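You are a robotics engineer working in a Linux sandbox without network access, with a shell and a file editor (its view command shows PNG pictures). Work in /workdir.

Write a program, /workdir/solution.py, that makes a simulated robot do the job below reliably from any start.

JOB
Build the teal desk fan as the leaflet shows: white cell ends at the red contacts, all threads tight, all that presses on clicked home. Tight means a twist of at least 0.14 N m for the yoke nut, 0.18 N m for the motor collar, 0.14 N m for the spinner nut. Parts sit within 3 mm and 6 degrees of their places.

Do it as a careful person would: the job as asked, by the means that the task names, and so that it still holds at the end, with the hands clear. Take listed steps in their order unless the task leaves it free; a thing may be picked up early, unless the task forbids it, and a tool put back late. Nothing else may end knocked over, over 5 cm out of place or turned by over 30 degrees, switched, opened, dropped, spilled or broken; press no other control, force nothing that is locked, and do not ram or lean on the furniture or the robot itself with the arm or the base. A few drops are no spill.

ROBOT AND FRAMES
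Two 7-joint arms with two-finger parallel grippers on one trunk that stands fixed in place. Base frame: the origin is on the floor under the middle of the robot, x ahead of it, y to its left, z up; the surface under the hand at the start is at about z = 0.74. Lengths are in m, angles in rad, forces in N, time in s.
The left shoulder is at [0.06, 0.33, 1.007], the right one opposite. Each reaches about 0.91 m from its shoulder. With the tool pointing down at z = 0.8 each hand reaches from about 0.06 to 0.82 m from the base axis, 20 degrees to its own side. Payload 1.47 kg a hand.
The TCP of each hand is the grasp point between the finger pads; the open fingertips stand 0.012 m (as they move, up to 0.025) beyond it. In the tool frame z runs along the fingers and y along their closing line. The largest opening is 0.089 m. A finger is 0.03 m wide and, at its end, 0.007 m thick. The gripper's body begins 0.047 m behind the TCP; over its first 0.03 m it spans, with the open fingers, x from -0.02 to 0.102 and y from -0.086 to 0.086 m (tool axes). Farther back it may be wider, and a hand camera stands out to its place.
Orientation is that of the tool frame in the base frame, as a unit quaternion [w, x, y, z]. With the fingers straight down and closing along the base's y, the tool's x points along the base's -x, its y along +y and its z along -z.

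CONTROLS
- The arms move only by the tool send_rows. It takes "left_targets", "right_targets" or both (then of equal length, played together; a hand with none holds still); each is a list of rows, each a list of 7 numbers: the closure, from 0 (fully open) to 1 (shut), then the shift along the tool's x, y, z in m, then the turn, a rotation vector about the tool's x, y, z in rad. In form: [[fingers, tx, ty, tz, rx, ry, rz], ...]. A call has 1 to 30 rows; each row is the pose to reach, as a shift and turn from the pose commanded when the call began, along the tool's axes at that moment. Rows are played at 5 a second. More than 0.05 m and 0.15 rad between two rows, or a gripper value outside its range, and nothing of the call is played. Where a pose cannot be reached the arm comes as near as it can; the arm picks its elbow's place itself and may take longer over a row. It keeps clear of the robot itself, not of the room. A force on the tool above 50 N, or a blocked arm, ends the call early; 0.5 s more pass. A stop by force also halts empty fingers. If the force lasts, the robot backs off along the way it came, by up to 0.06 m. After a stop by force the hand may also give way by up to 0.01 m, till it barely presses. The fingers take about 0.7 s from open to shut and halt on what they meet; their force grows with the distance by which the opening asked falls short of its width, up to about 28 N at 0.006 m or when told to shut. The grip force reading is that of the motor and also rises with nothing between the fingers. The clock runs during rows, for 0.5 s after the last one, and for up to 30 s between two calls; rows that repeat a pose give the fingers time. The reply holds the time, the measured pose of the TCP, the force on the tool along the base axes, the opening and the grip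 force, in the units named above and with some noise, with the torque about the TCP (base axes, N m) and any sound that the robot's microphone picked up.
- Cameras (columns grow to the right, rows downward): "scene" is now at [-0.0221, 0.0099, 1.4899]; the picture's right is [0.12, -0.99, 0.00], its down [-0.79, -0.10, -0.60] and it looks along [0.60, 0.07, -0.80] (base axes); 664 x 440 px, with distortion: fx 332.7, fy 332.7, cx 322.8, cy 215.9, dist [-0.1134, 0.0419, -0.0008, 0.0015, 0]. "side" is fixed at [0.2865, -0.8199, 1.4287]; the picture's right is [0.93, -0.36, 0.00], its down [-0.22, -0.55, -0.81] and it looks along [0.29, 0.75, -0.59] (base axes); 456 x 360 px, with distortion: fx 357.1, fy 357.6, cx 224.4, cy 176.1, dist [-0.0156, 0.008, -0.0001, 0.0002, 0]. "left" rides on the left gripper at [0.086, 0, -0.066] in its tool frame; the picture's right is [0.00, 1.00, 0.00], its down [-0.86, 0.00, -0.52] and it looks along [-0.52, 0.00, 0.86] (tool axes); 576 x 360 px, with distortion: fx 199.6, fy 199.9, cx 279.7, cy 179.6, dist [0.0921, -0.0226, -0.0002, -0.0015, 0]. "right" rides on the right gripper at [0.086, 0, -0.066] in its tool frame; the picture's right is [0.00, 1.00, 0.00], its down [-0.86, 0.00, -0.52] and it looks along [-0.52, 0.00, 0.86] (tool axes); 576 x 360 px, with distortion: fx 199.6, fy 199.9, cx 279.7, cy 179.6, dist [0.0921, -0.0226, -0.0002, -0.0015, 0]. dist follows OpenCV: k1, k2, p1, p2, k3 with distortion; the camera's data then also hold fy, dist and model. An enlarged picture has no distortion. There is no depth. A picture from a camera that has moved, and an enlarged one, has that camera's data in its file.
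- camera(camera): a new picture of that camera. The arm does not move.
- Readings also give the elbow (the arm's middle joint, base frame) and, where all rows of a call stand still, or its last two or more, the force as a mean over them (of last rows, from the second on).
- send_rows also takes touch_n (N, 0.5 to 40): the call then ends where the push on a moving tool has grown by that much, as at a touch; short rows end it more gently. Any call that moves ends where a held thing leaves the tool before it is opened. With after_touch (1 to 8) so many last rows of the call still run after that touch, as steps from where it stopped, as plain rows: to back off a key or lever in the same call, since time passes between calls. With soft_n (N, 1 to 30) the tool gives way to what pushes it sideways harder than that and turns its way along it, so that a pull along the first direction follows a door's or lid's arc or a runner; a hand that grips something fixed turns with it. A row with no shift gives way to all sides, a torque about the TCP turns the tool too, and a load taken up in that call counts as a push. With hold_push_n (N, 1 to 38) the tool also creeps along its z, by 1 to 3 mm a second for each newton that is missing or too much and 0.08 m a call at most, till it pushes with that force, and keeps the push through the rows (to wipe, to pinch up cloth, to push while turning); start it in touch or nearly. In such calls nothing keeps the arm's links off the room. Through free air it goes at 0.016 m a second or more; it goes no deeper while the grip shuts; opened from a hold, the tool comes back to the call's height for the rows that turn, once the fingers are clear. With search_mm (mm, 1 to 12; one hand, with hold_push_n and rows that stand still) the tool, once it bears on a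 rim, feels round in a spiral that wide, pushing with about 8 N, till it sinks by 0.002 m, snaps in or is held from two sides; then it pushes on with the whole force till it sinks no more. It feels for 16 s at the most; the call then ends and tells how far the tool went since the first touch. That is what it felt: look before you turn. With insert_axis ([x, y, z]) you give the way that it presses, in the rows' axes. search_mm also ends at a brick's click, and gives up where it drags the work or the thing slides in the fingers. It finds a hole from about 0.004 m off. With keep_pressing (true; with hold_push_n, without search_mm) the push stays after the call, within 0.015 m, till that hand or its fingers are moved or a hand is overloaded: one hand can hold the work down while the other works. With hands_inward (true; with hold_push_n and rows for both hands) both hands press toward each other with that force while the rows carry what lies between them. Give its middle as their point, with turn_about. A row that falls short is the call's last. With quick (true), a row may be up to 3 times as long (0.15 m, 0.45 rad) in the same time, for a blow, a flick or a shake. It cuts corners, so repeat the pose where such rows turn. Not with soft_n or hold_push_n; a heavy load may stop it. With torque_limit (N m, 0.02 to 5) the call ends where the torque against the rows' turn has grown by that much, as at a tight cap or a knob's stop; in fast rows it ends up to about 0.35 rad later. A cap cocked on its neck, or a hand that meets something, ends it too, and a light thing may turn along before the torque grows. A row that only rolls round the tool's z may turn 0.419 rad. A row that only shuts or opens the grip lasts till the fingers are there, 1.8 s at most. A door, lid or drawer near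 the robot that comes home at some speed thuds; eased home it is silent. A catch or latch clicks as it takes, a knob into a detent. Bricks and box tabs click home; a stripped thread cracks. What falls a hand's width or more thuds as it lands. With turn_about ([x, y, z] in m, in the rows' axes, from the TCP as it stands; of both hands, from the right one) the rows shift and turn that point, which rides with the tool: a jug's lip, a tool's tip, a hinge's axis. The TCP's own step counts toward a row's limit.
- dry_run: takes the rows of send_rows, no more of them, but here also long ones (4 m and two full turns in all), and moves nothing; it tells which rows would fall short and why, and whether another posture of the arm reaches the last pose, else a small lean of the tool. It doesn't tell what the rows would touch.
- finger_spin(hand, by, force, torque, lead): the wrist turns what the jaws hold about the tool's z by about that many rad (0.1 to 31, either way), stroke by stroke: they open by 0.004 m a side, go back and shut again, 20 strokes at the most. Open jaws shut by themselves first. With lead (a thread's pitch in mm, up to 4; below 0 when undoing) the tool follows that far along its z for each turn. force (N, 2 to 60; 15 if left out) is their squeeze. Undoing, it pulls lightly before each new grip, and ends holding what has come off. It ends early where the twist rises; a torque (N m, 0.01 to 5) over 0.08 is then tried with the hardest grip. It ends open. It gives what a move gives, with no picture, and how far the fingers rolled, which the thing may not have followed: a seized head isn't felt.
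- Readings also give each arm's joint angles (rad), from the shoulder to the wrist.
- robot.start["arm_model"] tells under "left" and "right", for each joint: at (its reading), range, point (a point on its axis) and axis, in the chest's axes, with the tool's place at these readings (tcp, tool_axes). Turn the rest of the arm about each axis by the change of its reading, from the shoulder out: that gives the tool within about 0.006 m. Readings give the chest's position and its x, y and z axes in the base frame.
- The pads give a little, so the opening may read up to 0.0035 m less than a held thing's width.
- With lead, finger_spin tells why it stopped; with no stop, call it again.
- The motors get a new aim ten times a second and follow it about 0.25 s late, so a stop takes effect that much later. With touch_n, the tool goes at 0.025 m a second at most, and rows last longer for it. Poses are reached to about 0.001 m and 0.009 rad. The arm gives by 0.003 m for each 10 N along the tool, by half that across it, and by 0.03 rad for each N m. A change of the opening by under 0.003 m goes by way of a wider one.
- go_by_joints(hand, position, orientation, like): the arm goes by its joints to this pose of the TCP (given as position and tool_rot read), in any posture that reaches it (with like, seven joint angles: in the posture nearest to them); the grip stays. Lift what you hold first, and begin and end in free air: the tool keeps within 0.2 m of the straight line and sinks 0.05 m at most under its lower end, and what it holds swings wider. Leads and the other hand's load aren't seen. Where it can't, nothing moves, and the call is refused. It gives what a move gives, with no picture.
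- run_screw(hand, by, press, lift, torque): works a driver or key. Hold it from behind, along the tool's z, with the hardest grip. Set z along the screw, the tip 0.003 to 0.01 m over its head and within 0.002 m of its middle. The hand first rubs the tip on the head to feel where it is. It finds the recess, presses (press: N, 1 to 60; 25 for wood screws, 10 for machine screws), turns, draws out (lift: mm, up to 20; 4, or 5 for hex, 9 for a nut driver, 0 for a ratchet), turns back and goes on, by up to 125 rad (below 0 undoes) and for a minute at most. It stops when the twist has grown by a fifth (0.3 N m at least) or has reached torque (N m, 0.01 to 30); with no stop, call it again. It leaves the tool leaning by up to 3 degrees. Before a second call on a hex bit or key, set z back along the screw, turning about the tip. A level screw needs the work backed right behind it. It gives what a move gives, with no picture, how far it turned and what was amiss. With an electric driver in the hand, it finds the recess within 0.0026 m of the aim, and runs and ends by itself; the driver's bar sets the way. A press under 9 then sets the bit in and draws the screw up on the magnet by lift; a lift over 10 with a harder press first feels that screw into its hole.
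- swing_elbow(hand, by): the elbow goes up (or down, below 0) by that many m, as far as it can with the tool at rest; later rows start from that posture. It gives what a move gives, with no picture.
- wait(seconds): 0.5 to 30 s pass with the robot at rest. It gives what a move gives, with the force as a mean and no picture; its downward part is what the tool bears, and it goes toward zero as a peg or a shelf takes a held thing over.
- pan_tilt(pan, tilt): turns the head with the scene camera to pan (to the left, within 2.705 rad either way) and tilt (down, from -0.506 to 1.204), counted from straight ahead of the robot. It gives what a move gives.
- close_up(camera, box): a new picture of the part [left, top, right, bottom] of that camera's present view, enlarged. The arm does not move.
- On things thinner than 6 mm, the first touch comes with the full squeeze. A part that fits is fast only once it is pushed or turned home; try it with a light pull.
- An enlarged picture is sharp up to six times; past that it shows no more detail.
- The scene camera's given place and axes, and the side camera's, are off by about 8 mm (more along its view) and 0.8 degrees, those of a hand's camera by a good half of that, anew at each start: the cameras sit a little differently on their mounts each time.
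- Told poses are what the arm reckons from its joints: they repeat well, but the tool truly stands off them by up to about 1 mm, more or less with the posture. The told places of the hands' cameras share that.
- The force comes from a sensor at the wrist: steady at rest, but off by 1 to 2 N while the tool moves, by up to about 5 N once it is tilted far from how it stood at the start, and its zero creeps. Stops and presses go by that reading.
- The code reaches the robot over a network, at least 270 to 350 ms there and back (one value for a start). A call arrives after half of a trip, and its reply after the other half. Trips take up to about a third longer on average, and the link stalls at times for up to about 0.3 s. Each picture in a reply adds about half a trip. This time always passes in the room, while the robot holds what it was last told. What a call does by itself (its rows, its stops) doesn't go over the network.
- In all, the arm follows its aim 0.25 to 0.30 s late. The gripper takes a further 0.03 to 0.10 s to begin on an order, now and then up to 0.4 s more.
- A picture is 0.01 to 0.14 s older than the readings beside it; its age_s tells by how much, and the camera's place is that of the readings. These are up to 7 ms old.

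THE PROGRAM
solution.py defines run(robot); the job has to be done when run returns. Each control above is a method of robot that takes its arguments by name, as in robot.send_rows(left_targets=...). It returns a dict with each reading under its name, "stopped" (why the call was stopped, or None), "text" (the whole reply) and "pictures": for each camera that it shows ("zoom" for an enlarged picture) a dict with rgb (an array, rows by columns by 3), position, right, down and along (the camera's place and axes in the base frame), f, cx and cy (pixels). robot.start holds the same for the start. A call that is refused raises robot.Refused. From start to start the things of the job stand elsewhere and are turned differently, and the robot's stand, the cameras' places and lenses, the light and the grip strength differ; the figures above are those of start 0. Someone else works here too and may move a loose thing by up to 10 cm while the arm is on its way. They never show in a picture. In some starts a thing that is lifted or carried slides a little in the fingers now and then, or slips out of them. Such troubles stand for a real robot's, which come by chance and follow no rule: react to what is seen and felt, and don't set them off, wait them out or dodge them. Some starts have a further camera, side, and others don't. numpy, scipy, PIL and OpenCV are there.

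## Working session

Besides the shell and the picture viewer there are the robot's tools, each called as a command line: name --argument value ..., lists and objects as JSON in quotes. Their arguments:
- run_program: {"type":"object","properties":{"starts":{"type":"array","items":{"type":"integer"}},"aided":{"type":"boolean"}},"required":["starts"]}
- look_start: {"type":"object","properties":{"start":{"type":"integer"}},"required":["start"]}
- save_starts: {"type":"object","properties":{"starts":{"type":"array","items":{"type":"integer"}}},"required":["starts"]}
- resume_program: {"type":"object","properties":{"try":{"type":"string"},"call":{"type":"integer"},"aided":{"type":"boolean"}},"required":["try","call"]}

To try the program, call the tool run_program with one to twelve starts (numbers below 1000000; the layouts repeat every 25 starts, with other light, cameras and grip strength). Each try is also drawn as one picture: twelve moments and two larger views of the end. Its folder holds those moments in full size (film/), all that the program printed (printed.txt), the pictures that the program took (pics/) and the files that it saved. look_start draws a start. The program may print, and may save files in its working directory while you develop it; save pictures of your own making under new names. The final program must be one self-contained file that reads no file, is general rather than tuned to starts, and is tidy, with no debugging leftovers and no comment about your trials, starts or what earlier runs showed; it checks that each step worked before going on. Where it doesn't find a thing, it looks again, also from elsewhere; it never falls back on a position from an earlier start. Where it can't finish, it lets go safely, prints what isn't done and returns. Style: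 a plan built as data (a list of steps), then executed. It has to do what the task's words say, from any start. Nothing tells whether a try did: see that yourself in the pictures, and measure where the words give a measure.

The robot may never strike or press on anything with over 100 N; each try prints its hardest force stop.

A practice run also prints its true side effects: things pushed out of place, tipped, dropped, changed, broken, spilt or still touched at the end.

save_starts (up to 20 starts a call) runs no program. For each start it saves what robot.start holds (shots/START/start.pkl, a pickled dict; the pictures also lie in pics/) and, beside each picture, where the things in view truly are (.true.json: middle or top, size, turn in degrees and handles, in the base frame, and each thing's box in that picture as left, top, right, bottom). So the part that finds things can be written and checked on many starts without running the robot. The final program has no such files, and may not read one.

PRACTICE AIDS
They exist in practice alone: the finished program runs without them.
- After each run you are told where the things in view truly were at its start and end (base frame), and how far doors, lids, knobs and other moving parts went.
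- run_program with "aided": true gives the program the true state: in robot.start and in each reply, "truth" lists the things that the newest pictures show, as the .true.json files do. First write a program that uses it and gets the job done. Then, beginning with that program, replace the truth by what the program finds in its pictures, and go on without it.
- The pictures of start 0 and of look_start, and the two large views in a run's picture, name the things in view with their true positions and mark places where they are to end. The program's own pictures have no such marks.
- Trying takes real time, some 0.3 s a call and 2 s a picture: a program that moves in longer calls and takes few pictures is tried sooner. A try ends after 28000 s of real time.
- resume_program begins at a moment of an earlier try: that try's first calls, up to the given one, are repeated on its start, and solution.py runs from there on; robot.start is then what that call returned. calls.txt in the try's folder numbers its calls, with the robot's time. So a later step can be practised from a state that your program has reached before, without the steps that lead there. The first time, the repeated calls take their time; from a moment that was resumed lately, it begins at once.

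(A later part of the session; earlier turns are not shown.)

```bash
cd /workdir; cat src/handler.py
```

```text
# --------------------------------------------------------------------------
# Handling: getting about, picking up, setting down
# --------------------------------------------------------------------------

LEANS = np.radians((0, 15, 26, 33, 38, 42, 46, 53))
SKEWS = (-45, -38, -30, -22, -15, -7, 7, 15, 22, 30, 38, 45)
RIGHTING_LEANS = np.radians((-33, 57))


class Handler:
    def __init__(self, robot):
        self.world = World()
        self.eyes = Eyes(robot, self.world)
        self.arms = [Arm(robot, "left"), Arm(robot, "right")]
        self.site = np.array([0.41, 0.0, TABLE_Z])

    # Getting about

    @staticmethod
    def lifted(arm, T, level):
        """The pose raised to a level, and drawn in as far as the arm needs."""
        T = raised(T, max(0.0, level - T[2, 3]))
        inward = (arm.shoulder - T[:3, 3]) * (1, 1, 0)
        for k in range(20):
            if arm.solve(shifted(T, inward * 0.02 * k)) is not None:
                return shifted(T, inward * 0.02 * k)
        return None

    def passable(self, arm, start, end, need):
        """Whether the way by the joints from start to end keeps clear of everything."""
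        load, but = ((arm.held.shape, arm.hold), [arm.held]) if arm.held else (None, [])
        first, last = (self.world.room(arm, arm.links(q)[0], arm.gap, but, load, q) for q in (start, end))
        count = int(max(np.abs(end - start)[:6].max() / 0.035, abs(end[6] - start[6]) / 0.15)) + 2
        for q in np.linspace(start, end, count + 1)[1:-1]:
            for thing, distance in self.world.room(arm, arm.links(q)[0], arm.gap, but, load, q).items():
                if distance < max(0, min(need, first.get(thing, FAR) - 1.5 * MM, last.get(thing, FAR) - 1.5 * MM)):
                    return False
        return True

    def route(self, arm, goal, need):
        for level in (0, 0.83, 0.86, 0.89, 0.92, 0.95, 0.98, 1.02, 1.06, 1.12, 1.2):
            up, over = (self.lifted(arm, T, level) if level > T[2, 3] + 0.01 else None for T in (arm.pose, goal))
            for stops in ([over], [up], [up, over]) if level else ([],):
                if any(T is None or self.room_now(arm, T) < need for T in stops):
                    continue
                joints = [arm.joints] + [arm.solve(T) for T in stops + [goal]]
                if all(self.passable(arm, a, b, need) for a, b in zip(joints, joints[1:])):
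                    return stops + [goal]
        return None

    def room_now(self, arm, T, gap=None):
        load, but = ((arm.held.shape, arm.hold), [arm.held]) if arm.held else (None, [])
        return self.world.least_room(arm, T, gap or arm.gap, but, load)

    def draw_clear(self, arm):
        """Lifts a hand straight up from between things."""
        heights = np.arange(0, 0.14, 0.015)
        height = next((h for h in heights if self.room_now(arm, raised(arm.aim, h)) > 8 * MM), 0)
        if height:
            self.check(arm, arm.follow(raised(arm.aim, height)))

    def open_up(self, arm):
        """Opens an empty hand fully if there is room."""
        if not arm.held and arm.closure and self.room_now(arm, arm.pose, OPEN) > 8 * MM:
            arm.follow(OPEN)

    def travel(self, arm, goal):
        """Brings a hand to a pose in free air by a clear way, with the other arm out of its way."""
        for other in self.arms:
            if other is not arm and goal is not arm.rest:
                self.park(other)
        if arm.solve(goal) is None:
            raise Trouble(f"the {arm.side} arm cannot reach its next place")
        self.draw_clear(arm)
        stops = self.route(arm, goal, 0.02) or self.route(arm, goal, 0.008)
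        if not stops:
            raise Trouble(f"the {arm.side} arm has no clear way")
        for T in stops:
            self.check(arm, arm.swing(T))
        self.open_up(arm)

    def park(self, arm):
        if norm(arm.pose[:3, 3] - arm.rest[:3, 3]) > 0.02:
            self.travel(arm, arm.rest)

    @staticmethod
    def check_hold(arm, reply):
        """Raises Trouble if the part has left the hand."""
        if arm.held and (arm.gap < arm.width - 4.5 * MM or "left the tool" in str(reply["stopped"])):
            part, arm.held = arm.held, None
            part.lose(arm.pose[:3, 3])
            raise Trouble(f"the {part.name} has slipped out of the fingers")

    def check(self, arm, reply):
        """Raises Trouble if the part has left the hand or a move was cut short."""
        self.check_hold(arm, reply)
        if reply["stopped"]:
            raise Trouble(f"the {arm.side} arm was stopped: {reply['stopped']}")

    # The hand cameras

    def calibrate(self, arm, part):
        pictures = []
        self.park(next(other for other in self.arms if other is not arm))
        toward = math.atan2(*(part.middle - arm.shoulder)[1::-1])
        for roll, ahead, aside in ((-2.4, 0.05, 0.0), (-0.8, 0.02, 0.05), (0.8, 0.07, -0.05), (2.4, 0.03, 0.0)):
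            T = tool_down(*part.middle[:2], TABLE_Z + 0.14, toward + roll * arm.sign) @ pose((ahead - 0.05, aside, 0))
            views = (self.lifted(arm, T, TABLE_Z + height) for height in (0.14, 0.17, 0.2))
            T = next((T for T in views if T is not None and self.world.least_room(arm, T, OPEN) > 0.015), None)
            if T is not None:
                self.travel(arm, T)
                pictures.append(arm.photo(bounds(part.shape, part.pose, part.doubt + 0.015)))
        self.eyes.calibrate(arm, part, pictures)
        self.eyes.glance(arm.photo(), self.world.seen_from_afar())

    # Picking up

    def reachable(self, parts, grasps):
        """Those of grasps(arm, part) that an arm can reach, whatever stands in their way."""
        for arm, part in itertools.product(self.arms, parts):
            for grasp in grasps(arm, part) if arm.sign * part.middle[1] > -0.14 and arm.calibrated else ():
                joints = arm.solve(grasp.tool)
                lookout = None if joints is None else arm.solve(grasp.lookout)
                if lookout is not None and abs(joints[6] - lookout[6]) < 1 and grasp.width + grasp.slack < OPEN:
                    grasp.cost += 0.1 * joints[6] ** 2 + 0.3 * abs(joints[4]) + 5 * max(0, 0.8 - joints[3])
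                    grasp.cost += 2 * norm(grasp.tool[:2, 3] - arm.shoulder[:2])
                    yield grasp

    def hindrances(self, grasp):
        """What is in the way of a grasp; sets how far the fingers open for it, and adds the cost of a tight fit."""
        arm, part = grasp.arm, grasp.part
        for spare, cost in ((8 * MM, 0.0), (4 * MM, 0.5), (2.2 * MM, 1.5)):
            grasp.gap = min(OPEN, grasp.width + grasp.slack + 2 * spare)
            rooms = [self.world.room(arm, backed(grasp.tool, back), grasp.gap) for back in (0, 0.025, 0.05)]
            rooms.append(self.world.room(arm, grasp.lookout, OPEN))
            rooms.append(self.world.room(arm, raised(grasp.tool, 0.02), grasp.width, [part]))
            least = {thing: min(room.get(thing, FAR) for room in rooms) for thing in set().union(*rooms)}
            least[part] = least.get(part, FAR) + part.doubt + 2 * MM
            least[None] += 0.0 if least[None] < 3 * MM else FAR
            if part.shape is CELL:
                least[self.world.parts["rack"]] = least.get(self.world.parts["rack"], FAR) + self.world.parts["rack"].doubt + 2 * MM
            blocking = {thing for thing, distance in least.items() if distance < 2 * MM}
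            if not blocking:
                grasp.cost += cost + 1.5 * ramp(min(d for thing, d in least.items() if thing is not part), 0.015, 0)
                break
        return blocking

    def best_grasp(self, grasps):
        best = None
        for grasp in sorted(grasps, key=lambda grasp: grasp.cost):
            if best and grasp.cost >= best.cost:
                break
            if not self.hindrances(grasp) and (not best or grasp.cost < best.cost):
                best = grasp
        return best

    def look_at(self, arm, part):
        """Measures a loose part from where the hand is."""
        picture = arm.photo(bounds(part.shape, part.pose, part.doubt + 0.035))
        radius = 1.5 * part.doubt + 8 * MM
        sight = self.eyes.spot(part, picture, radius)
        if (part.unsure or sight.score < 0.75) and not part.aslant:
            other = self.eyes.spot(part, picture, radius + 8 * MM, any_way=True)
            sight = other if part.unsure or other.score > sight.score + 0.1 else sight
        part.unsure = False
        if sight.score < LIKELY:
            part.lose()
            raise Trouble(f"the {part.name} is not where it was seen")
        self.eyes.settle(part, sight.pose)
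        self.eyes.glance(picture, self.world.seen_from_afar())
        if part.shape is CELL:
            part.aslant = self.world.on_rack(part.pose) or part.middle[2] > TABLE_Z + CELL.middle[2] + 2 * MM
        if part.aslant:
            here = arm.aim
            aside = max((here @ pose((0, 0.05 * k, -0.01)) for k in BOTH), key=lambda T: self.world.least_room(arm, T, OPEN))
            self.check(arm, arm.follow(aside))
            part.pose = self.eyes.triangulate(part, [picture, arm.photo(bounds(part.shape, part.pose, 0.02))]).pose
            self.check(arm, arm.follow(here))

    def pick(self, options):
        """Picks a part up by the best of the grasps that options() gives, as seen from close by."""
        grasp = self.best_grasp(options())
        for _ in range(4):
            if grasp is None:
                return None
            arm, part, lookout = grasp.arm, grasp.part, grasp.lookout
            self.travel(arm, lookout)
            self.look_at(arm, part)
            grasps = list(options())
            for other in grasps:
                turn = norm(rotvec(inv(lookout) @ other.tool))
                other.near = other.arm is arm and other.part is part and turn < 0.5 and norm((other.lookout - lookout)[:3, 3]) < 0.04
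                other.cost += turn if other.near else 3
            grasp = self.best_grasp(grasps)
            if grasp and grasp.near:
                self.take(grasp)
                return arm
        return None

    def take(self, grasp):
        """Brings the fingers down round a part, shuts them and lifts it."""
        arm, part = grasp.arm, grasp.part
        self.check(arm, arm.follow(grasp.gap, backed(grasp.tool, grasp.depth + 8 * MM)))
        picture = self.eyes.among_others(part, arm.photo(bounds(part.shape, part.pose, 0.015)))
        sight = fit(part.shape, [picture], part.pose, on_level(part.shape, 2 * MM, 0.02, part.pose), 2 * MM)
        sight.score = score(part.shape, picture, sight)
        trace("last look", part.name, sight.score, sight.agreement, sight.share, sight.values * 1000, sight, picture, part.shape)
        if sight.agreement < 0.35:
            arm.follow(grasp.lookout, OPEN)
            part.doubt = 0.03
            raise Trouble(f"the {part.name} is no longer under the hand")
        reply = arm.follow(grasp.tool, touch_n=7)
        if not reply["stopped"]:
            arm.follow(0.0)
        trace("shut", part.name, arm.gap * 1000, grasp.width * 1000, arm.force, reply["stopped"])
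        if reply["stopped"] or not -4 * MM < arm.gap - grasp.width < grasp.slack + 1.5 * MM:
            arm.follow(grasp.gap, grasp.lookout, OPEN)
            part.doubt, part.unsure = 0.01, True
            raise Trouble(f"the fingers did not get the {part.name}")
        arm.held, arm.hold, arm.width = part, inv(arm.pose) @ grasp.tool @ grasp.hold, grasp.width
        arm.hold[1, 3] = grasp.hold[1, 3]
        part.aslant = False
        self.check(arm, arm.follow(raised(arm.aim, 0.025)))

    def feel(self, arm):
        """Looks how the part sits in the fingers, in which it may have slid."""
        part, shape = arm.held, arm.held.shape
        picture = arm.photo(bounds(shape, arm.pose @ arm.hold, 12 * MM))
        T, pads = arm.pose @ arm.hold, arm.pose @ pose((0, 0, fingertip(arm.width) - 5 * MM))
        spin, upright = 0.004 * bool(shape.period), flat(*pads[:3, 3], heading_of(pads))
        firm = fit(shape, [picture], T, (2 * MM, 0.6 * MM, 0.3 * MM, 0.001, 0.003, spin), 2 * MM, pads)
        sunk = fit_widely(shape, picture, raised(T, -3 * MM), (0.3 * MM, 0.6 * MM, 2.5 * MM, 0.001, 0.003, spin), upright)
        swung = fit_widely(shape, picture, raised(T, -2 * MM), (2 * MM, 0.6 * MM, 2 * MM, 0.002, 0.08, 2 * spin), pads)
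        sight, _ = max(((firm, 0.0), (sunk, 0.12), (swung, 0.33)), key=lambda item: item[0].agreement - item[1])
        trace("held", part.name, "firm" if sight is firm else "SUNK" if sight is sunk else "SWUNG", firm.agreement, sunk.agreement,
              swung.agreement, twist(inv(pads) @ sight.pose @ inv(T) @ pads) * 1000, sight, picture, shape)
        if sight.agreement > AGREED:
            arm.hold = inv(arm.pose) @ sight.pose

    # Finding what is lost

    def two_views(self, centre, radius):
        """Two pictures of a place, from above and a hand's width apart; none if no hand can get there."""
        for arm in sorted((arm for arm in self.arms if arm.calibrated), key=lambda arm: norm(arm.shoulder - centre)):
            toward = math.atan2(*(centre - arm.shoulder)[1::-1])
            for height, lean in itertools.product(radius + np.array([0.14, 0.18, 0.22, 0.28]), (0.45, 0.65, 0.9)):
                T = tool_down(*centre, toward, lean)
                T = shifted(T, -T[:3, :3] @ (arm.mount[:3, 3] + arm.mount[:3, 2] * height))
                first, second = (T @ pose((0, 0.045 * k, 0)) for k in BOTH)
                if min(self.world.least_room(arm, at, OPEN) for at in (first, T, second)) > 0.015:
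                    region = np.vstack([grid(centre + UP * rise, radius + 0.02, radius / 3) for rise in (0, 0.05)])
                    self.travel(arm, first)
                    picture = arm.photo(region)
                    self.check(arm, arm.follow(second))
                    return [picture, arm.photo(region)]
        return []

    def leads(self, part):
        """Places where a lost part may be, each with a radius, the likeliest first."""
        for arm in self.arms:
            self.park(arm)
        sights = self.eyes.candidates(part, self.eyes.overview(), self.world.places(1.5 * coarseness(part.shape)))
        for sight in sights[:3]:
            trace("candidate", part.name, sight.score, apply(sight.pose, part.shape.middle), tilt_of(sight.pose))
            if sight.score > 0.5:
                yield apply(sight.pose, part.shape.middle), 0.03 + part.shape.radius
        large = [other.middle for other in self.world.standing([self.world.leaflet]) if other.shape.radius > 0.065]
        near = max(large, key=lambda middle: middle[2], default=self.site) if part.last_seen is None else part.last_seen
        for places in ([near], large, self.world.places(0.17) + (0.07, 0.07, 0)):
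            for place in sorted(places, key=lambda place: norm(place - near)):
                yield place, 0.12

    def find(self, part):
        """Looks for a lost part, from afar and then from close by; tells whether it is found."""
        seen = []
        for place, radius in self.leads(part):
            centre = np.r_[place[:2], TABLE_Z]
            if any(norm(centre - other) + radius < reach + 0.04 and radius <= reach for other, reach in seen):
                continue
            seen.append((centre, radius))
            pictures = self.two_views(centre, radius)
            trace("VIEWS", part.name, centre, radius, pictures)
            if pictures and any(look(part, pictures, centre, radius) for look in (self.eyes.on_mat, self.eyes.on_things)):
                self.eyes.glance(pictures[0], [other for other in self.world.loose() if other is not part], 0.025)
                return True
        return False

    # Setting down

    def let_go(self, arm, T, spare=5 * MM):
        """Opens the fingers a little and draws them off the part, which is left at T."""
        part, arm.held = arm.held, None
        part.pose, part.doubt, part.pixel = T, 0.0, None
        back = fingertip(arm.width) - apply(arm.hold, part.shape.corners)[:, 2].min() + 0.025
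        self.check(arm, arm.follow(min(OPEN, max(arm.width, arm.gap) + 2 * spare), backed(arm.aim, back)))
        self.open_up(arm)

    @staticmethod
    def releasing(arm, T):
        """The tool pose that puts the held part at T, or as near above it as the hand can come."""
        tool = T @ inv(arm.hold)
        lowest = min(hand_corners(tool, gap)[:, 2].min() for gap in (arm.width, min(OPEN, arm.width + 0.01)))
        return raised(tool, max(0.0, TABLE_Z + MM - lowest))

    def set_down(self, arm, T):
        """Sets what the hand holds on the bench at T."""
        self.travel(arm, raised(self.releasing(arm, T), 0.025))
        self.feel(arm)
        tool = self.releasing(arm, T)
        if not arm.follow(raised(tool, 0.02), raised(tool, 5 * MM), touch_n=6)["stopped"]:
            arm.follow(raised(tool, -7 * MM), touch_n=3, step=3 * MM)
        trace("set down", (arm.pose - tool)[:3, 3] * 1000, arm.force)
        part = arm.held
        if (arm.pose - tool)[2, 3] > 4.5 * MM:
            self.world.taken.append(T[:3, 3])
            self.check(arm, arm.follow(raised(tool, 0.04)))
            raise Trouble(f"something lies under the {part.name}")
        self.let_go(arm, T)
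        part.doubt = 3 * MM

    def resting_place(self, arm, rest=None):
        """A free place on the bench for what the hand holds, lying like rest, from which a hand can take it again."""
        part = arm.held
        if rest is None:
            rest = arm.pose @ arm.hold
            rest = rest if toppled(rest) and part.shape is not CELL else np.eye(4)
        rest = grounded(part.shape, rest)
        places = self.world.places(0.02)
        reach = np.linalg.norm(places[:, :2] - arm.shoulder[:2], axis=1)
        radius = np.linalg.norm(apply(rest, part.shape.corners)[:, :2], axis=1).max()
        free = self.world.free_floor(places, [part]) - radius
        off_site = np.linalg.norm(places - self.site, axis=1) - radius
        cost = np.abs(reach - 0.5) + 4 * np.maximum(0, 0.07 - free) + 3 * np.maximum(0, 0.2 - off_site)
        cost += 0.3 * np.linalg.norm(places - arm.pose[:3, 3], axis=1) + np.maximum(0, -arm.sign * places[:, 1])
        usable = (free > 0.02) & (off_site > 0.12) & (reach > 0.33) & (reach < 0.68)
        heading = heading_of(rest @ inv(arm.hold))
        for place in places[usable][np.argsort(cost[usable])][:200:2]:
            toward = math.atan2(*(place - arm.shoulder)[1::-1])
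            for turn in (0, 0.5, -0.5, 1.2, -1.2):
                T = flat(*place, toward + turn - heading) @ rest
                tool = self.releasing(arm, T)
                rooms = (self.world.room(arm, at, OPEN, [part]) for at in (tool, raised(tool, 0.02), backed(tool, 0.06)))
                if all(distance > (0.015 if thing else 0) for room in rooms for thing, distance in room.items()):
                    return T
        raise Trouble(f"there is no free place for the {part.name}")

    def stand_up(self, part):
        """Turns a toppled part back by a quarter turn, if a hand can get at it for that."""
        def grasps(arm, part):
            for grasp in toppled_grasps(arm, part, RIGHTING_LEANS):
                if grasp.tool[:3, 2] @ part.pose[:3, 2] < 0 or part.pose[2, 2] < -0.8:
                    yield grasp

        arm = self.pick(lambda: self.reachable([part], grasps))
        if arm:
            lean = max(RIGHTING_LEANS, key=lambda lean: abs(lean - lean_of(arm.pose)))
            rest = tool_down(0, 0, 0, 0, lean) @ arm.hold
            self.set_down(arm, self.resting_place(arm, rest if toppled(rest) else np.eye(4)))
            part.doubt, part.unsure = 0.01, True
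        return arm

    def fetch(self, part, depth=0):
        """Brings a part that is too far off or hemmed in to a free place, after whatever is in the way."""
        def options(skews=(0,)):
            if toppled(part.pose):
                return self.reachable([part], functools.partial(toppled_grasps, leans=LEANS))
            grips = FETCHING_GRIPS[part.shape]
            return self.reachable([part], functools.partial(named_grasps, grips=grips, leans=LEANS, skews=skews))

        arm = self.pick(options)
        if not arm:
            self.eyes.check_leaflet()
            options = functools.partial(options, (0, *SKEWS) if part.shape.period else (0, -7, 7))
            arm = self.pick(options)
        if arm:
            return self.set_down(arm, self.resting_place(arm))
        loose = set(self.world.loose()) - {part}
        blocking = [things for things in map(self.hindrances, sorted(options(), key=lambda grasp: grasp.cost)) if things <= loose]
        if not blocking or depth > 1:
            raise Trouble(f"the {part.name} cannot be reached")
        for other in min(blocking, key=len):
            self.fetch(other, depth + 1)
```

```bash
cd /workdir; cat src/builder.py
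```

```text
# --------------------------------------------------------------------------
# Building the fan
# --------------------------------------------------------------------------

SEATED = 3 * MM
SQUARE = math.radians(1.0)
MISSES = [np.array([x, y, 0]) * MM for x, y in ((0, 0), (0, 0), (1, 0), (-1, 0), (0, 1), (0, -1), (1, 1), (-1, -1))]


@dataclass(frozen=True)
class Thread:
    """A nut first bears start above its place and is down after about so many turns; the hand turns by stroke."""
    start: float = 0.0
    turns: float = 0.0
    stroke: float = 0.0
    torque: float = 0.0


@dataclass(frozen=True, eq=False)
class Step:
    """What is done with which part, the part that it goes on, and its place there.

    It first meets its host entry above that place. From view (back, up) the hand's camera sees both.
    It is pressed with up to force; to let go, each finger opens by spare. The camera keeps to the given sides.
    """
    title: str
    action: str
    shape: Shape = None
    host: str = None
    place: np.ndarray = None
    entry: float = 0.0
    view: tuple = (0.0, 0.03)
    force: float = 4.0
    click: bool = False
    spare: float = 4 * MM
    thread: Thread = Thread()
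    sides: tuple = None


class Builder(Handler):
    def __init__(self, robot):
        super().__init__(robot)
        self.robot, self.done = robot, set()

    def carry_out(self, step):
        """Tries a step, afresh after any trouble; tells whether it is done."""
        for _ in range(8):
            try:
                if self.done:
                    self.recover(step)
                getattr(self, step.action)(step)
            except (Trouble, self.robot.Refused) as trouble:
                print(f"{step.title}: {trouble}")
                trace("TROUBLE", trouble)
            if step in self.done:
                return True
        return False

    def recover(self, step):
        """Frees the hands and finds what is lost."""
        for arm in self.arms:
            if arm.held:
                self.set_down(arm, self.resting_place(arm))
            self.open_up(arm)
        for part in self.world.parts.values():
            if part.pose is None and (part.shape is step.shape or not part.sought):
                part.sought = all(arm.calibrated for arm in self.arms)
                if not self.find(part) and part.shape is step.shape:
                    raise Trouble(f"the {part.name} is nowhere to be seen")

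    def clear_hands(self):
        """Puts down what a hand holds, and takes the hands away."""
        for arm in self.arms:
            for _ in range(3):
                try:
                    if arm.held:
                        self.set_down(arm, self.resting_place(arm))
                    self.park(arm)
                    break
                except (Trouble, self.robot.Refused) as trouble:
                    print(f"clearing the {arm.side} hand: {trouble}")

    # Getting ready

    def survey(self, step):
        self.world.bench = flat(0.62, 0, TABLE_Z)
        for arm in self.arms:
            self.check(arm, arm.swing(arm.rest))
        self.eyes.find_bench()
        self.eyes.survey()
        self.done.add(step)

    def in_the_way(self, base, T):
        box = np.array([[BASE.corners.min(0), BASE.corners.max(0)]])
        return [part for part, gap in self.world.gaps(T, box, [base]).items() if gap + part.doubt < 0.022]

    def choose_site(self, base):
        """A place for the base that both arms reach, away from the bench's edge and with little on it."""
        def cost(T):
            edge = apply(inv(self.world.bench), T[:3, 3])[0] - BENCH.corners[:, 0].min()
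            things = sum(100 if part.shape is RACK else 1 for part in self.in_the_way(base, T))
            things += sum(100 * (norm(place - T[:3, 3]) < 0.06) for place in self.world.taken)
            return things + 25 * max(0, 0.19 - edge) + 60 * norm((T[:3, 3] - (0.41, 0, TABLE_Z)) * (1, 1.3, 1)) ** 2

        return min((flat(*place, -math.pi / 2) for place in grid((0.41, 0, TABLE_Z), 0.12, 0.015)), key=cost)

    def set_up(self, step):
        """Stands the base where both hands can work on it."""
        base = self.world.parts["base"]
        first, second = sorted(self.arms, key=lambda arm: norm(arm.shoulder - base.middle))
        if not first.calibrated:
            self.calibrate(first, base)
        if norm(base.pose[:3, 3] - self.site) > 0.02 or abs(yaw_of(base.pose) + math.pi / 2) > 0.1:
            T = self.choose_site(base)
            self.site = T[:3, 3]
            trace("site", self.site, [part.name for part in self.in_the_way(base, T)])
            if not second.calibrated and second.sign * base.middle[1] > -0.1:
                self.calibrate(second, base)
            for part in self.in_the_way(base, T):
                self.fetch(part)
            self.set_down(self.bring(step, T), T)
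        for arm in self.arms:
            if not arm.calibrated:
                self.calibrate(arm, base)
        base.fitted = True
        self.done.add(step)

    # Bringing a part

    def placings(self, arm, step, hold, width, T):
        """Costs and poses like T at which a hand can put a part so held, cheapest first."""
        found, alike = [], [part for part in self.world.loose() if part.shape is step.shape]
        for like in likenesses(step.shape, T):
            tool = like @ inv(hold)
            if step.sides and min(abs(wrap(yaw_of(inv(T) @ tool) - math.radians(side))) for side in step.sides) > 0.14:
                continue
            joints = arm.solve(tool)
            if joints is not None:
                room = self.world.room(arm, tool, min(OPEN, width + 4 * MM), alike)
                if min(distance + (thing.doubt if thing else FAR) for thing, distance in room.items()) > -0.5 * MM:
                    found.append((0.1 * joints[6] ** 2 + 0.3 * abs(yaw_of(tool)), like))
        return sorted(found, key=lambda item: item[0])

    def fitting_grasps(self, parts, step, T):
        """Grasps with an upright hand after which the part can be put at T."""
        costs = {}
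        upright = [part for part in parts if not toppled(part.pose)]
        for grasp in self.reachable(upright, functools.partial(named_grasps, grips=FITTING_GRIPS[step.shape])):
            arm, key = grasp.arm, (grasp.arm, grasp.hold.tobytes())
            if key not in costs:
                costs[key] = [cost for cost, _ in self.placings(arm, step, grasp.hold, grasp.width, T)]
            if costs[key]:
                grasp.cost += costs[key][0] + 0.5 * (norm(arm.pose[:3, 3] - arm.rest[:3, 3]) < 0.02)
                yield grasp

    def bring(self, step, T):
        """Picks up the step's part so that it can be put at T, after fetching it or standing it up if need be."""
        for _ in range(7):
            parts = [part for part in self.world.loose() if part.shape is step.shape]
            arm = self.pick(lambda: self.fitting_grasps(parts, step, T))
            if arm:
                return arm
            part = min(parts, key=lambda part: toppled(part.pose) + min(norm(part.middle - arm.shoulder) for arm in self.arms))
            if not (toppled(part.pose) and self.stand_up(part)):
                self.fetch(part)
        raise Trouble(f"the {step.title} cannot be taken up")

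    # Putting a part in

    def sight_up(self, arm, step):
        """Looks at the part in the hand and at its place; gives the part's pose at that place."""
        part, host = arm.held, self.world.parts[step.host]
        placings = self.placings(arm, step, arm.hold, arm.width, host.pose @ step.place)
        if not placings:
            raise Trouble(f"the {part.name} is not held so that it can be put in")
        like = placings[0][1]
        place = inv(host.pose) @ like
        self.travel(arm, like @ inv(arm.hold) @ pose((-step.view[0], 0, -step.entry - step.view[1])))
        self.feel(arm)
        picture = arm.photo(bounds(host.shape, host.pose, 10 * MM))
        picture.screen(part.shape, arm.pose @ arm.hold)
        sight = self.eyes.locate(host, picture)
        if sight.agreement < AGREED - 0.1:
            self.set_down(arm, self.resting_place(arm))
            self.park(arm)
            self.eyes.find_fan()
            raise Trouble(f"the {host.name} is not where it was")
        self.world.move_fan(host, sight.pose)
        return host.pose @ place

    def offers(self, step):
        """Lowers the step's part onto its place; each further time it is lifted and aimed anew."""
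        arm = self.bring(step, self.world.parts[step.host].pose @ step.place)
        for miss in MISSES:
            T = self.sight_up(arm, step) @ flat(yaw=step.thread.stroke / 2)
            goal = shifted(T @ inv(arm.hold), miss)
            above = raised(goal, step.entry + 0.6 * step.view[1])
            self.check(arm, arm.follow(above, raised(goal, step.entry + 4 * MM)))
            arm.tare()
            heights = [step.thread.start + k * MM for k in (5.7, 4.2, 3.2, 2.2)]
            reply = arm.follow(*(raised(goal, h) for h in heights if h < step.entry + 4 * MM), touch_n=3, step=2 * MM)
            trace("lower", (arm.pose - goal)[:3, 3] * 1000, arm.force, arm.sounds, reply["stopped"])
            self.check_hold(arm, reply)
            yield arm, T, goal
            trace("NOT HOME", (arm.pose - goal)[2, 3] * 1000, arm.sounds)
            self.check(arm, arm.follow(raised(arm.aim, (above - arm.aim)[2, 3])))
        raise Trouble(f"the {arm.held.name} does not go home")

    def press(self, arm, goal, force, click=False):
        """Presses down little by little, up to a force or a click; gives the height above the goal."""
        for _ in range(60):
            height = (arm.pose - goal)[2, 3]
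            if arm.push > force or height < -SEATED or click and arm.clicked and height < SEATED:
                break
            self.check(arm, arm.follow(raised(arm.aim, -0.7 * MM - 0.1 * MM * max(0, arm.push))))
            trace("press", (arm.aim - goal)[2, 3] * 1000, (arm.pose - goal)[:3, 3] * 1000, arm.force, arm.sounds)
        trace("height", height * 1000)
        return height

    def holds_fast(self, arm):
        """Tries with a light pull whether the part has caught."""
        here = arm.eased
        arm.follow(*[raised(here, 2.5 * MM)] * 3)
        fast = arm.push < -2.2
        trace("pull", arm.push, (arm.pose - here)[2, 3] * 1000, arm.sounds)
        arm.follow(here)
        return fast

    def finish(self, arm, step, T):
        """Lets go of the part at T and looks that it has stayed there."""
        part = arm.held
        arm.follow(arm.eased)
        part.fitted = True
        self.done.add(step)
        self.let_go(arm, T, step.spare)
        sight = self.eyes.locate(part, arm.photo(bounds(part.shape, T, 15 * MM)))
        trace("after", part.name, twist(inv(self.world.parts[step.host].pose) @ sight.pose) * 1000, arm.sounds)
        if sight.agreement > AGREED and norm((sight.pose - T)[:3, 3]) < 5 * MM:
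            part.pose = sight.pose
        elif sight.agreement < AGREED - 0.25:
            self.done.remove(step)
            part.lose()
            raise Trouble(f"the {part.name} has not stayed in its place")

    def put_in(self, step):
        """Lays a part into its place, and presses it until it clicks if it is one that does."""
        for arm, T, goal in self.offers(step):
            height = self.press(arm, goal, step.force, step.click)
            if height < SEATED and (arm.clicked or self.holds_fast(arm) if step.click else height > -SEATED):
                return self.finish(arm, step, T)

    # Threads

    def stroke(self, arm, T, angle):
        """Turns the nut in the hand about the axis of T; tells how far it went before the twist rose."""
        start = arm.aim
        on_axis = norm((T - start)[:2, 3]) < 0.1 * MM and tilt_of(start @ DOWN) < 1e-4
        turns = [angle] if on_axis else np.linspace(0, angle, int(angle / 0.13) + 2)[1:]
        reply = arm.follow(*(turned_about(T, -turn, start) for turn in turns), torque_limit=0.09)
        trace("stroke", angle, (arm.pose @ arm.hold - T)[:3, 3] * 1000, arm.force, arm.twist, arm.gap * 1000, arm.sounds, reply["stopped"])
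        self.check_hold(arm, reply)
        return yaw_of(inv(start) @ arm.pose) if reply["stopped"] else angle

    def grip_anew(self, arm, grip):
        """Opens the fingers, turns the hand back to the pose grip, and bears lightly on the nut again."""
        back = grip @ flat(yaw=yaw_of(inv(grip) @ arm.aim))
        self.check_hold(arm, arm.follow(arm.eased, arm.width + 8 * MM, back, grip, 0.0, raised(grip, -1.2 * MM)))

    def tighten(self, arm, stroke, torque):
        """Turns on slowly until the twist reaches the torque; tells whether it does so within the stroke."""
        for _ in range(int(stroke / 0.84)):
            if arm.twist > torque - 0.02:
                return True
            on = raised(arm.aim, -1.5 * MM * (arm.push < 5)) @ flat(yaw=0.84)
            reply = arm.follow(on, roll=0.035, torque_limit=torque - arm.twist)
            trace("tighten", torque, yaw_of(inv(on) @ arm.pose) + 0.84, arm.push, arm.twist, arm.gap * 1000, arm.sounds, reply["stopped"])
            if "torque" in str(reply["stopped"]):
                return True
            self.check(arm, reply)
        return False

    def run_down(self, arm, thread, T):
        """Turns a nut stroke by stroke, and gently where it is due to be down; tells whether it is tight.

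        It aims well over the torque asked for, and less far over it if the fingers slip on the nut.
        """
        grip = tool_down(*T[:2, 3], arm.pose[2, 3], heading_of(arm.aim))
        left, margin = thread.turns * 2 * math.pi - 0.5, 0.065
        while left > -(thread.turns + 1) * math.pi:
            height, angle = arm.pose[2, 3], min(left, thread.stroke) if left > 0 else thread.stroke
            turned = self.stroke(arm, T, angle)
            left -= max(turned, 0.1)
            grip = raised(grip, arm.pose[2, 3] - height)
            self.grip_anew(arm, grip)
            if turned < angle or -0.11 < left <= 0:
                if self.tighten(arm, thread.stroke, thread.torque + margin):
                    return True
                left, margin = left - thread.stroke, max(0.035, margin - 0.015)
                self.grip_anew(arm, grip)
        return False

    def screw_on(self, step):
        """Sets a nut on its thread, runs it down and tightens it."""
        for arm, T, goal in self.offers(step):
            if self.press(arm, goal, 3) < step.thread.start + SEATED:
                if self.run_down(arm, step.thread, T):
                    return self.finish(arm, step, T)
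                if self.holds_fast(arm):
                    print(f"Not done: the {step.title} is on its thread but does not get tight.")
                    return self.finish(arm, step, T)

    def yoke_askew(self, clips):
        """How far the yoke is turned on the shell, as the scene camera shows it by its clips."""
        shell, axis = self.world.parts["shell"], self.world.parts["yoke"].pose
        for arm in self.arms:
            self.park(arm)
        picture = self.eyes.scene.photo(np.vstack([bounds(part.shape, part.pose, 0.02) for part in self.world.fan()]))
        starts = (turned_about(axis, turn, shell.pose) for turn in np.arange(-0.75, 0.2, 0.15))
        seen = max((self.eyes.locate(shell, picture, T) for T in starts), key=lambda sight: sight.agreement)
        if seen.agreement < AGREED - 0.1:
            return 0.0
        self.world.move_fan(shell, turned_about(axis, yaw_of(inv(shell.pose) @ seen.pose), shell.pose))
        first, second = (self.eyes.locate(clip, picture, seen.pose @ inv(shell.pose) @ clip.pose) for clip in clips)
        x, y = (inv(seen.pose) @ (first.pose - second.pose))[:2, 3]
        return wrap(math.atan2(y, x), math.pi) if min(first.agreement, second.agreement) > AGREED - 0.1 else 0.0

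    def square_up(self, step):
        """Tightening turns the yoke in its play. The fingers, shutting round a clip, bring it back."""
        yoke, clips = self.world.parts["yoke"].pose, [part for part in self.world.fan() if part.shape is CLIP]
        for _ in range(3):
            askew = self.yoke_askew(clips)
            trace("askew", math.degrees(askew))
            if abs(askew) < SQUARE:
                break
            grasps = self.reachable(clips, functools.partial(named_grasps, grips=FITTING_GRIPS[CLIP]))
            outer = [grasp for grasp in grasps if norm((grasp.tool - yoke)[:2, 3]) > norm((grasp.part.pose - yoke)[:2, 3])]
            grasp = min(outer, key=lambda grasp: grasp.cost)
            arm, clip, gap = grasp.arm, grasp.part, grasp.width + 18 * MM
            self.travel(arm, grasp.lookout)
            sight = self.eyes.locate(clip, arm.photo(bounds(CLIP, clip.pose, 0.02)))
            if sight.agreement < AGREED:
                raise Trouble(f"the {clip.name} is not where it was")
            square = turned_about(yoke, -askew, sight.pose)
            tool, clip.pose = square @ inv(clip.pose) @ grasp.tool, square
            self.check(arm, arm.follow(gap, backed(tool, grasp.depth + 8 * MM)))
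            if not arm.follow(tool, touch_n=5)["stopped"]:
                arm.follow(grasp.width - 3 * MM, tool, tool)
                trace("squared", arm.gap * 1000, arm.force, arm.sounds)
            self.check(arm, arm.follow(gap, backed(tool, grasp.depth + 0.025)))
        self.done.add(step)


# --------------------------------------------------------------------------
# The plan, in the leaflet's order
# --------------------------------------------------------------------------

PLAN = [
    Step("survey of the bench", "survey"),
    Step("base", "set_up", BASE),
    *(Step("weight", "put_in", WEIGHT, "base", flat_mm(51.8 * k, 14, 4), 8 * MM, spare=1.7 * MM) for k in BOTH),
    *(Step("cell", "put_in", CELL, "base", flat_mm(0, y, 7.6), 14 * MM, force=22, click=True, spare=1.7 * MM)
      for y in CELL_ROWS),
    Step("dial board", "put_in", BOARD, "base", flat_mm(0, -42, 8), 6 * MM, force=14, click=True),
    Step("shell", "put_in", SHELL, "base", flat_mm(0, 0, 7), 37 * MM, (0.09, 0.03), force=14, click=True),
    *(Step("knob", "put_in", KNOB, "shell", flat_mm(22 * k, -42, 28), 13 * MM, force=6, click=True) for k in BOTH),
    Step("yoke", "put_in", YOKE, "shell", flat_mm(0, 14, 27.3), 24 * MM),
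    Step("yoke nut", "screw_on", NUT, "shell", flat_mm(0, 14, 32.9), 18 * MM, sides=(90, 270),
         thread=Thread(start=8 * MM, turns=6, stroke=1.7, torque=0.14)),
    Step("drum", "put_in", DRUM, "yoke", flat_mm(0, 0, 65.8), 47 * MM, (0.05, 0.02)),
    *(Step("clip", "put_in", CLIP, "yoke", flat_mm(76 * k, 0, 105.5), 9 * MM, force=10, click=True) for k in BOTH),
    Step("motor", "put_in", MOTOR, "drum", flat_mm(0, 0, 3.5), 18 * MM, (0.0, 0.04)),
    Step("motor collar", "screw_on", COLLAR, "motor", flat_mm(0, 0, 9.8), 46 * MM, (0.02, 0.02),
         thread=Thread(start=6.5 * MM, turns=3, stroke=2.8, torque=0.18)),
    Step("impeller", "put_in", IMPELLER, "motor", flat_mm(0, 0, 27.5), 29 * MM, (0.06, 0.03)),
    Step("spinner nut", "screw_on", SPINNER, "motor", flat_mm(0, 0, 46.5), 10 * MM,
         thread=Thread(start=5.5 * MM, turns=6, stroke=2.8, torque=0.14)),
    Step("yoke square on the shell", "square_up"),
    Step("grille", "put_in", GRILLE, "drum", flat_mm(0, 0, 47.5), 18 * MM, (0.07, 0.03), force=14, click=True),
    Step("cap", "put_in", CAP, "grille", flat_mm(0, 0, 26.2), 7 * MM, force=10, click=True),
]


def run(robot):
    builder = Builder(robot)
    try:
        for step in PLAN:
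            if not builder.carry_out(step):
                break
    finally:
        builder.clear_hands()
        missing = [step.title for step in PLAN if step not in builder.done]
        print("Not done: " + ", ".join(missing) + "." if missing else "All steps are done.")
```

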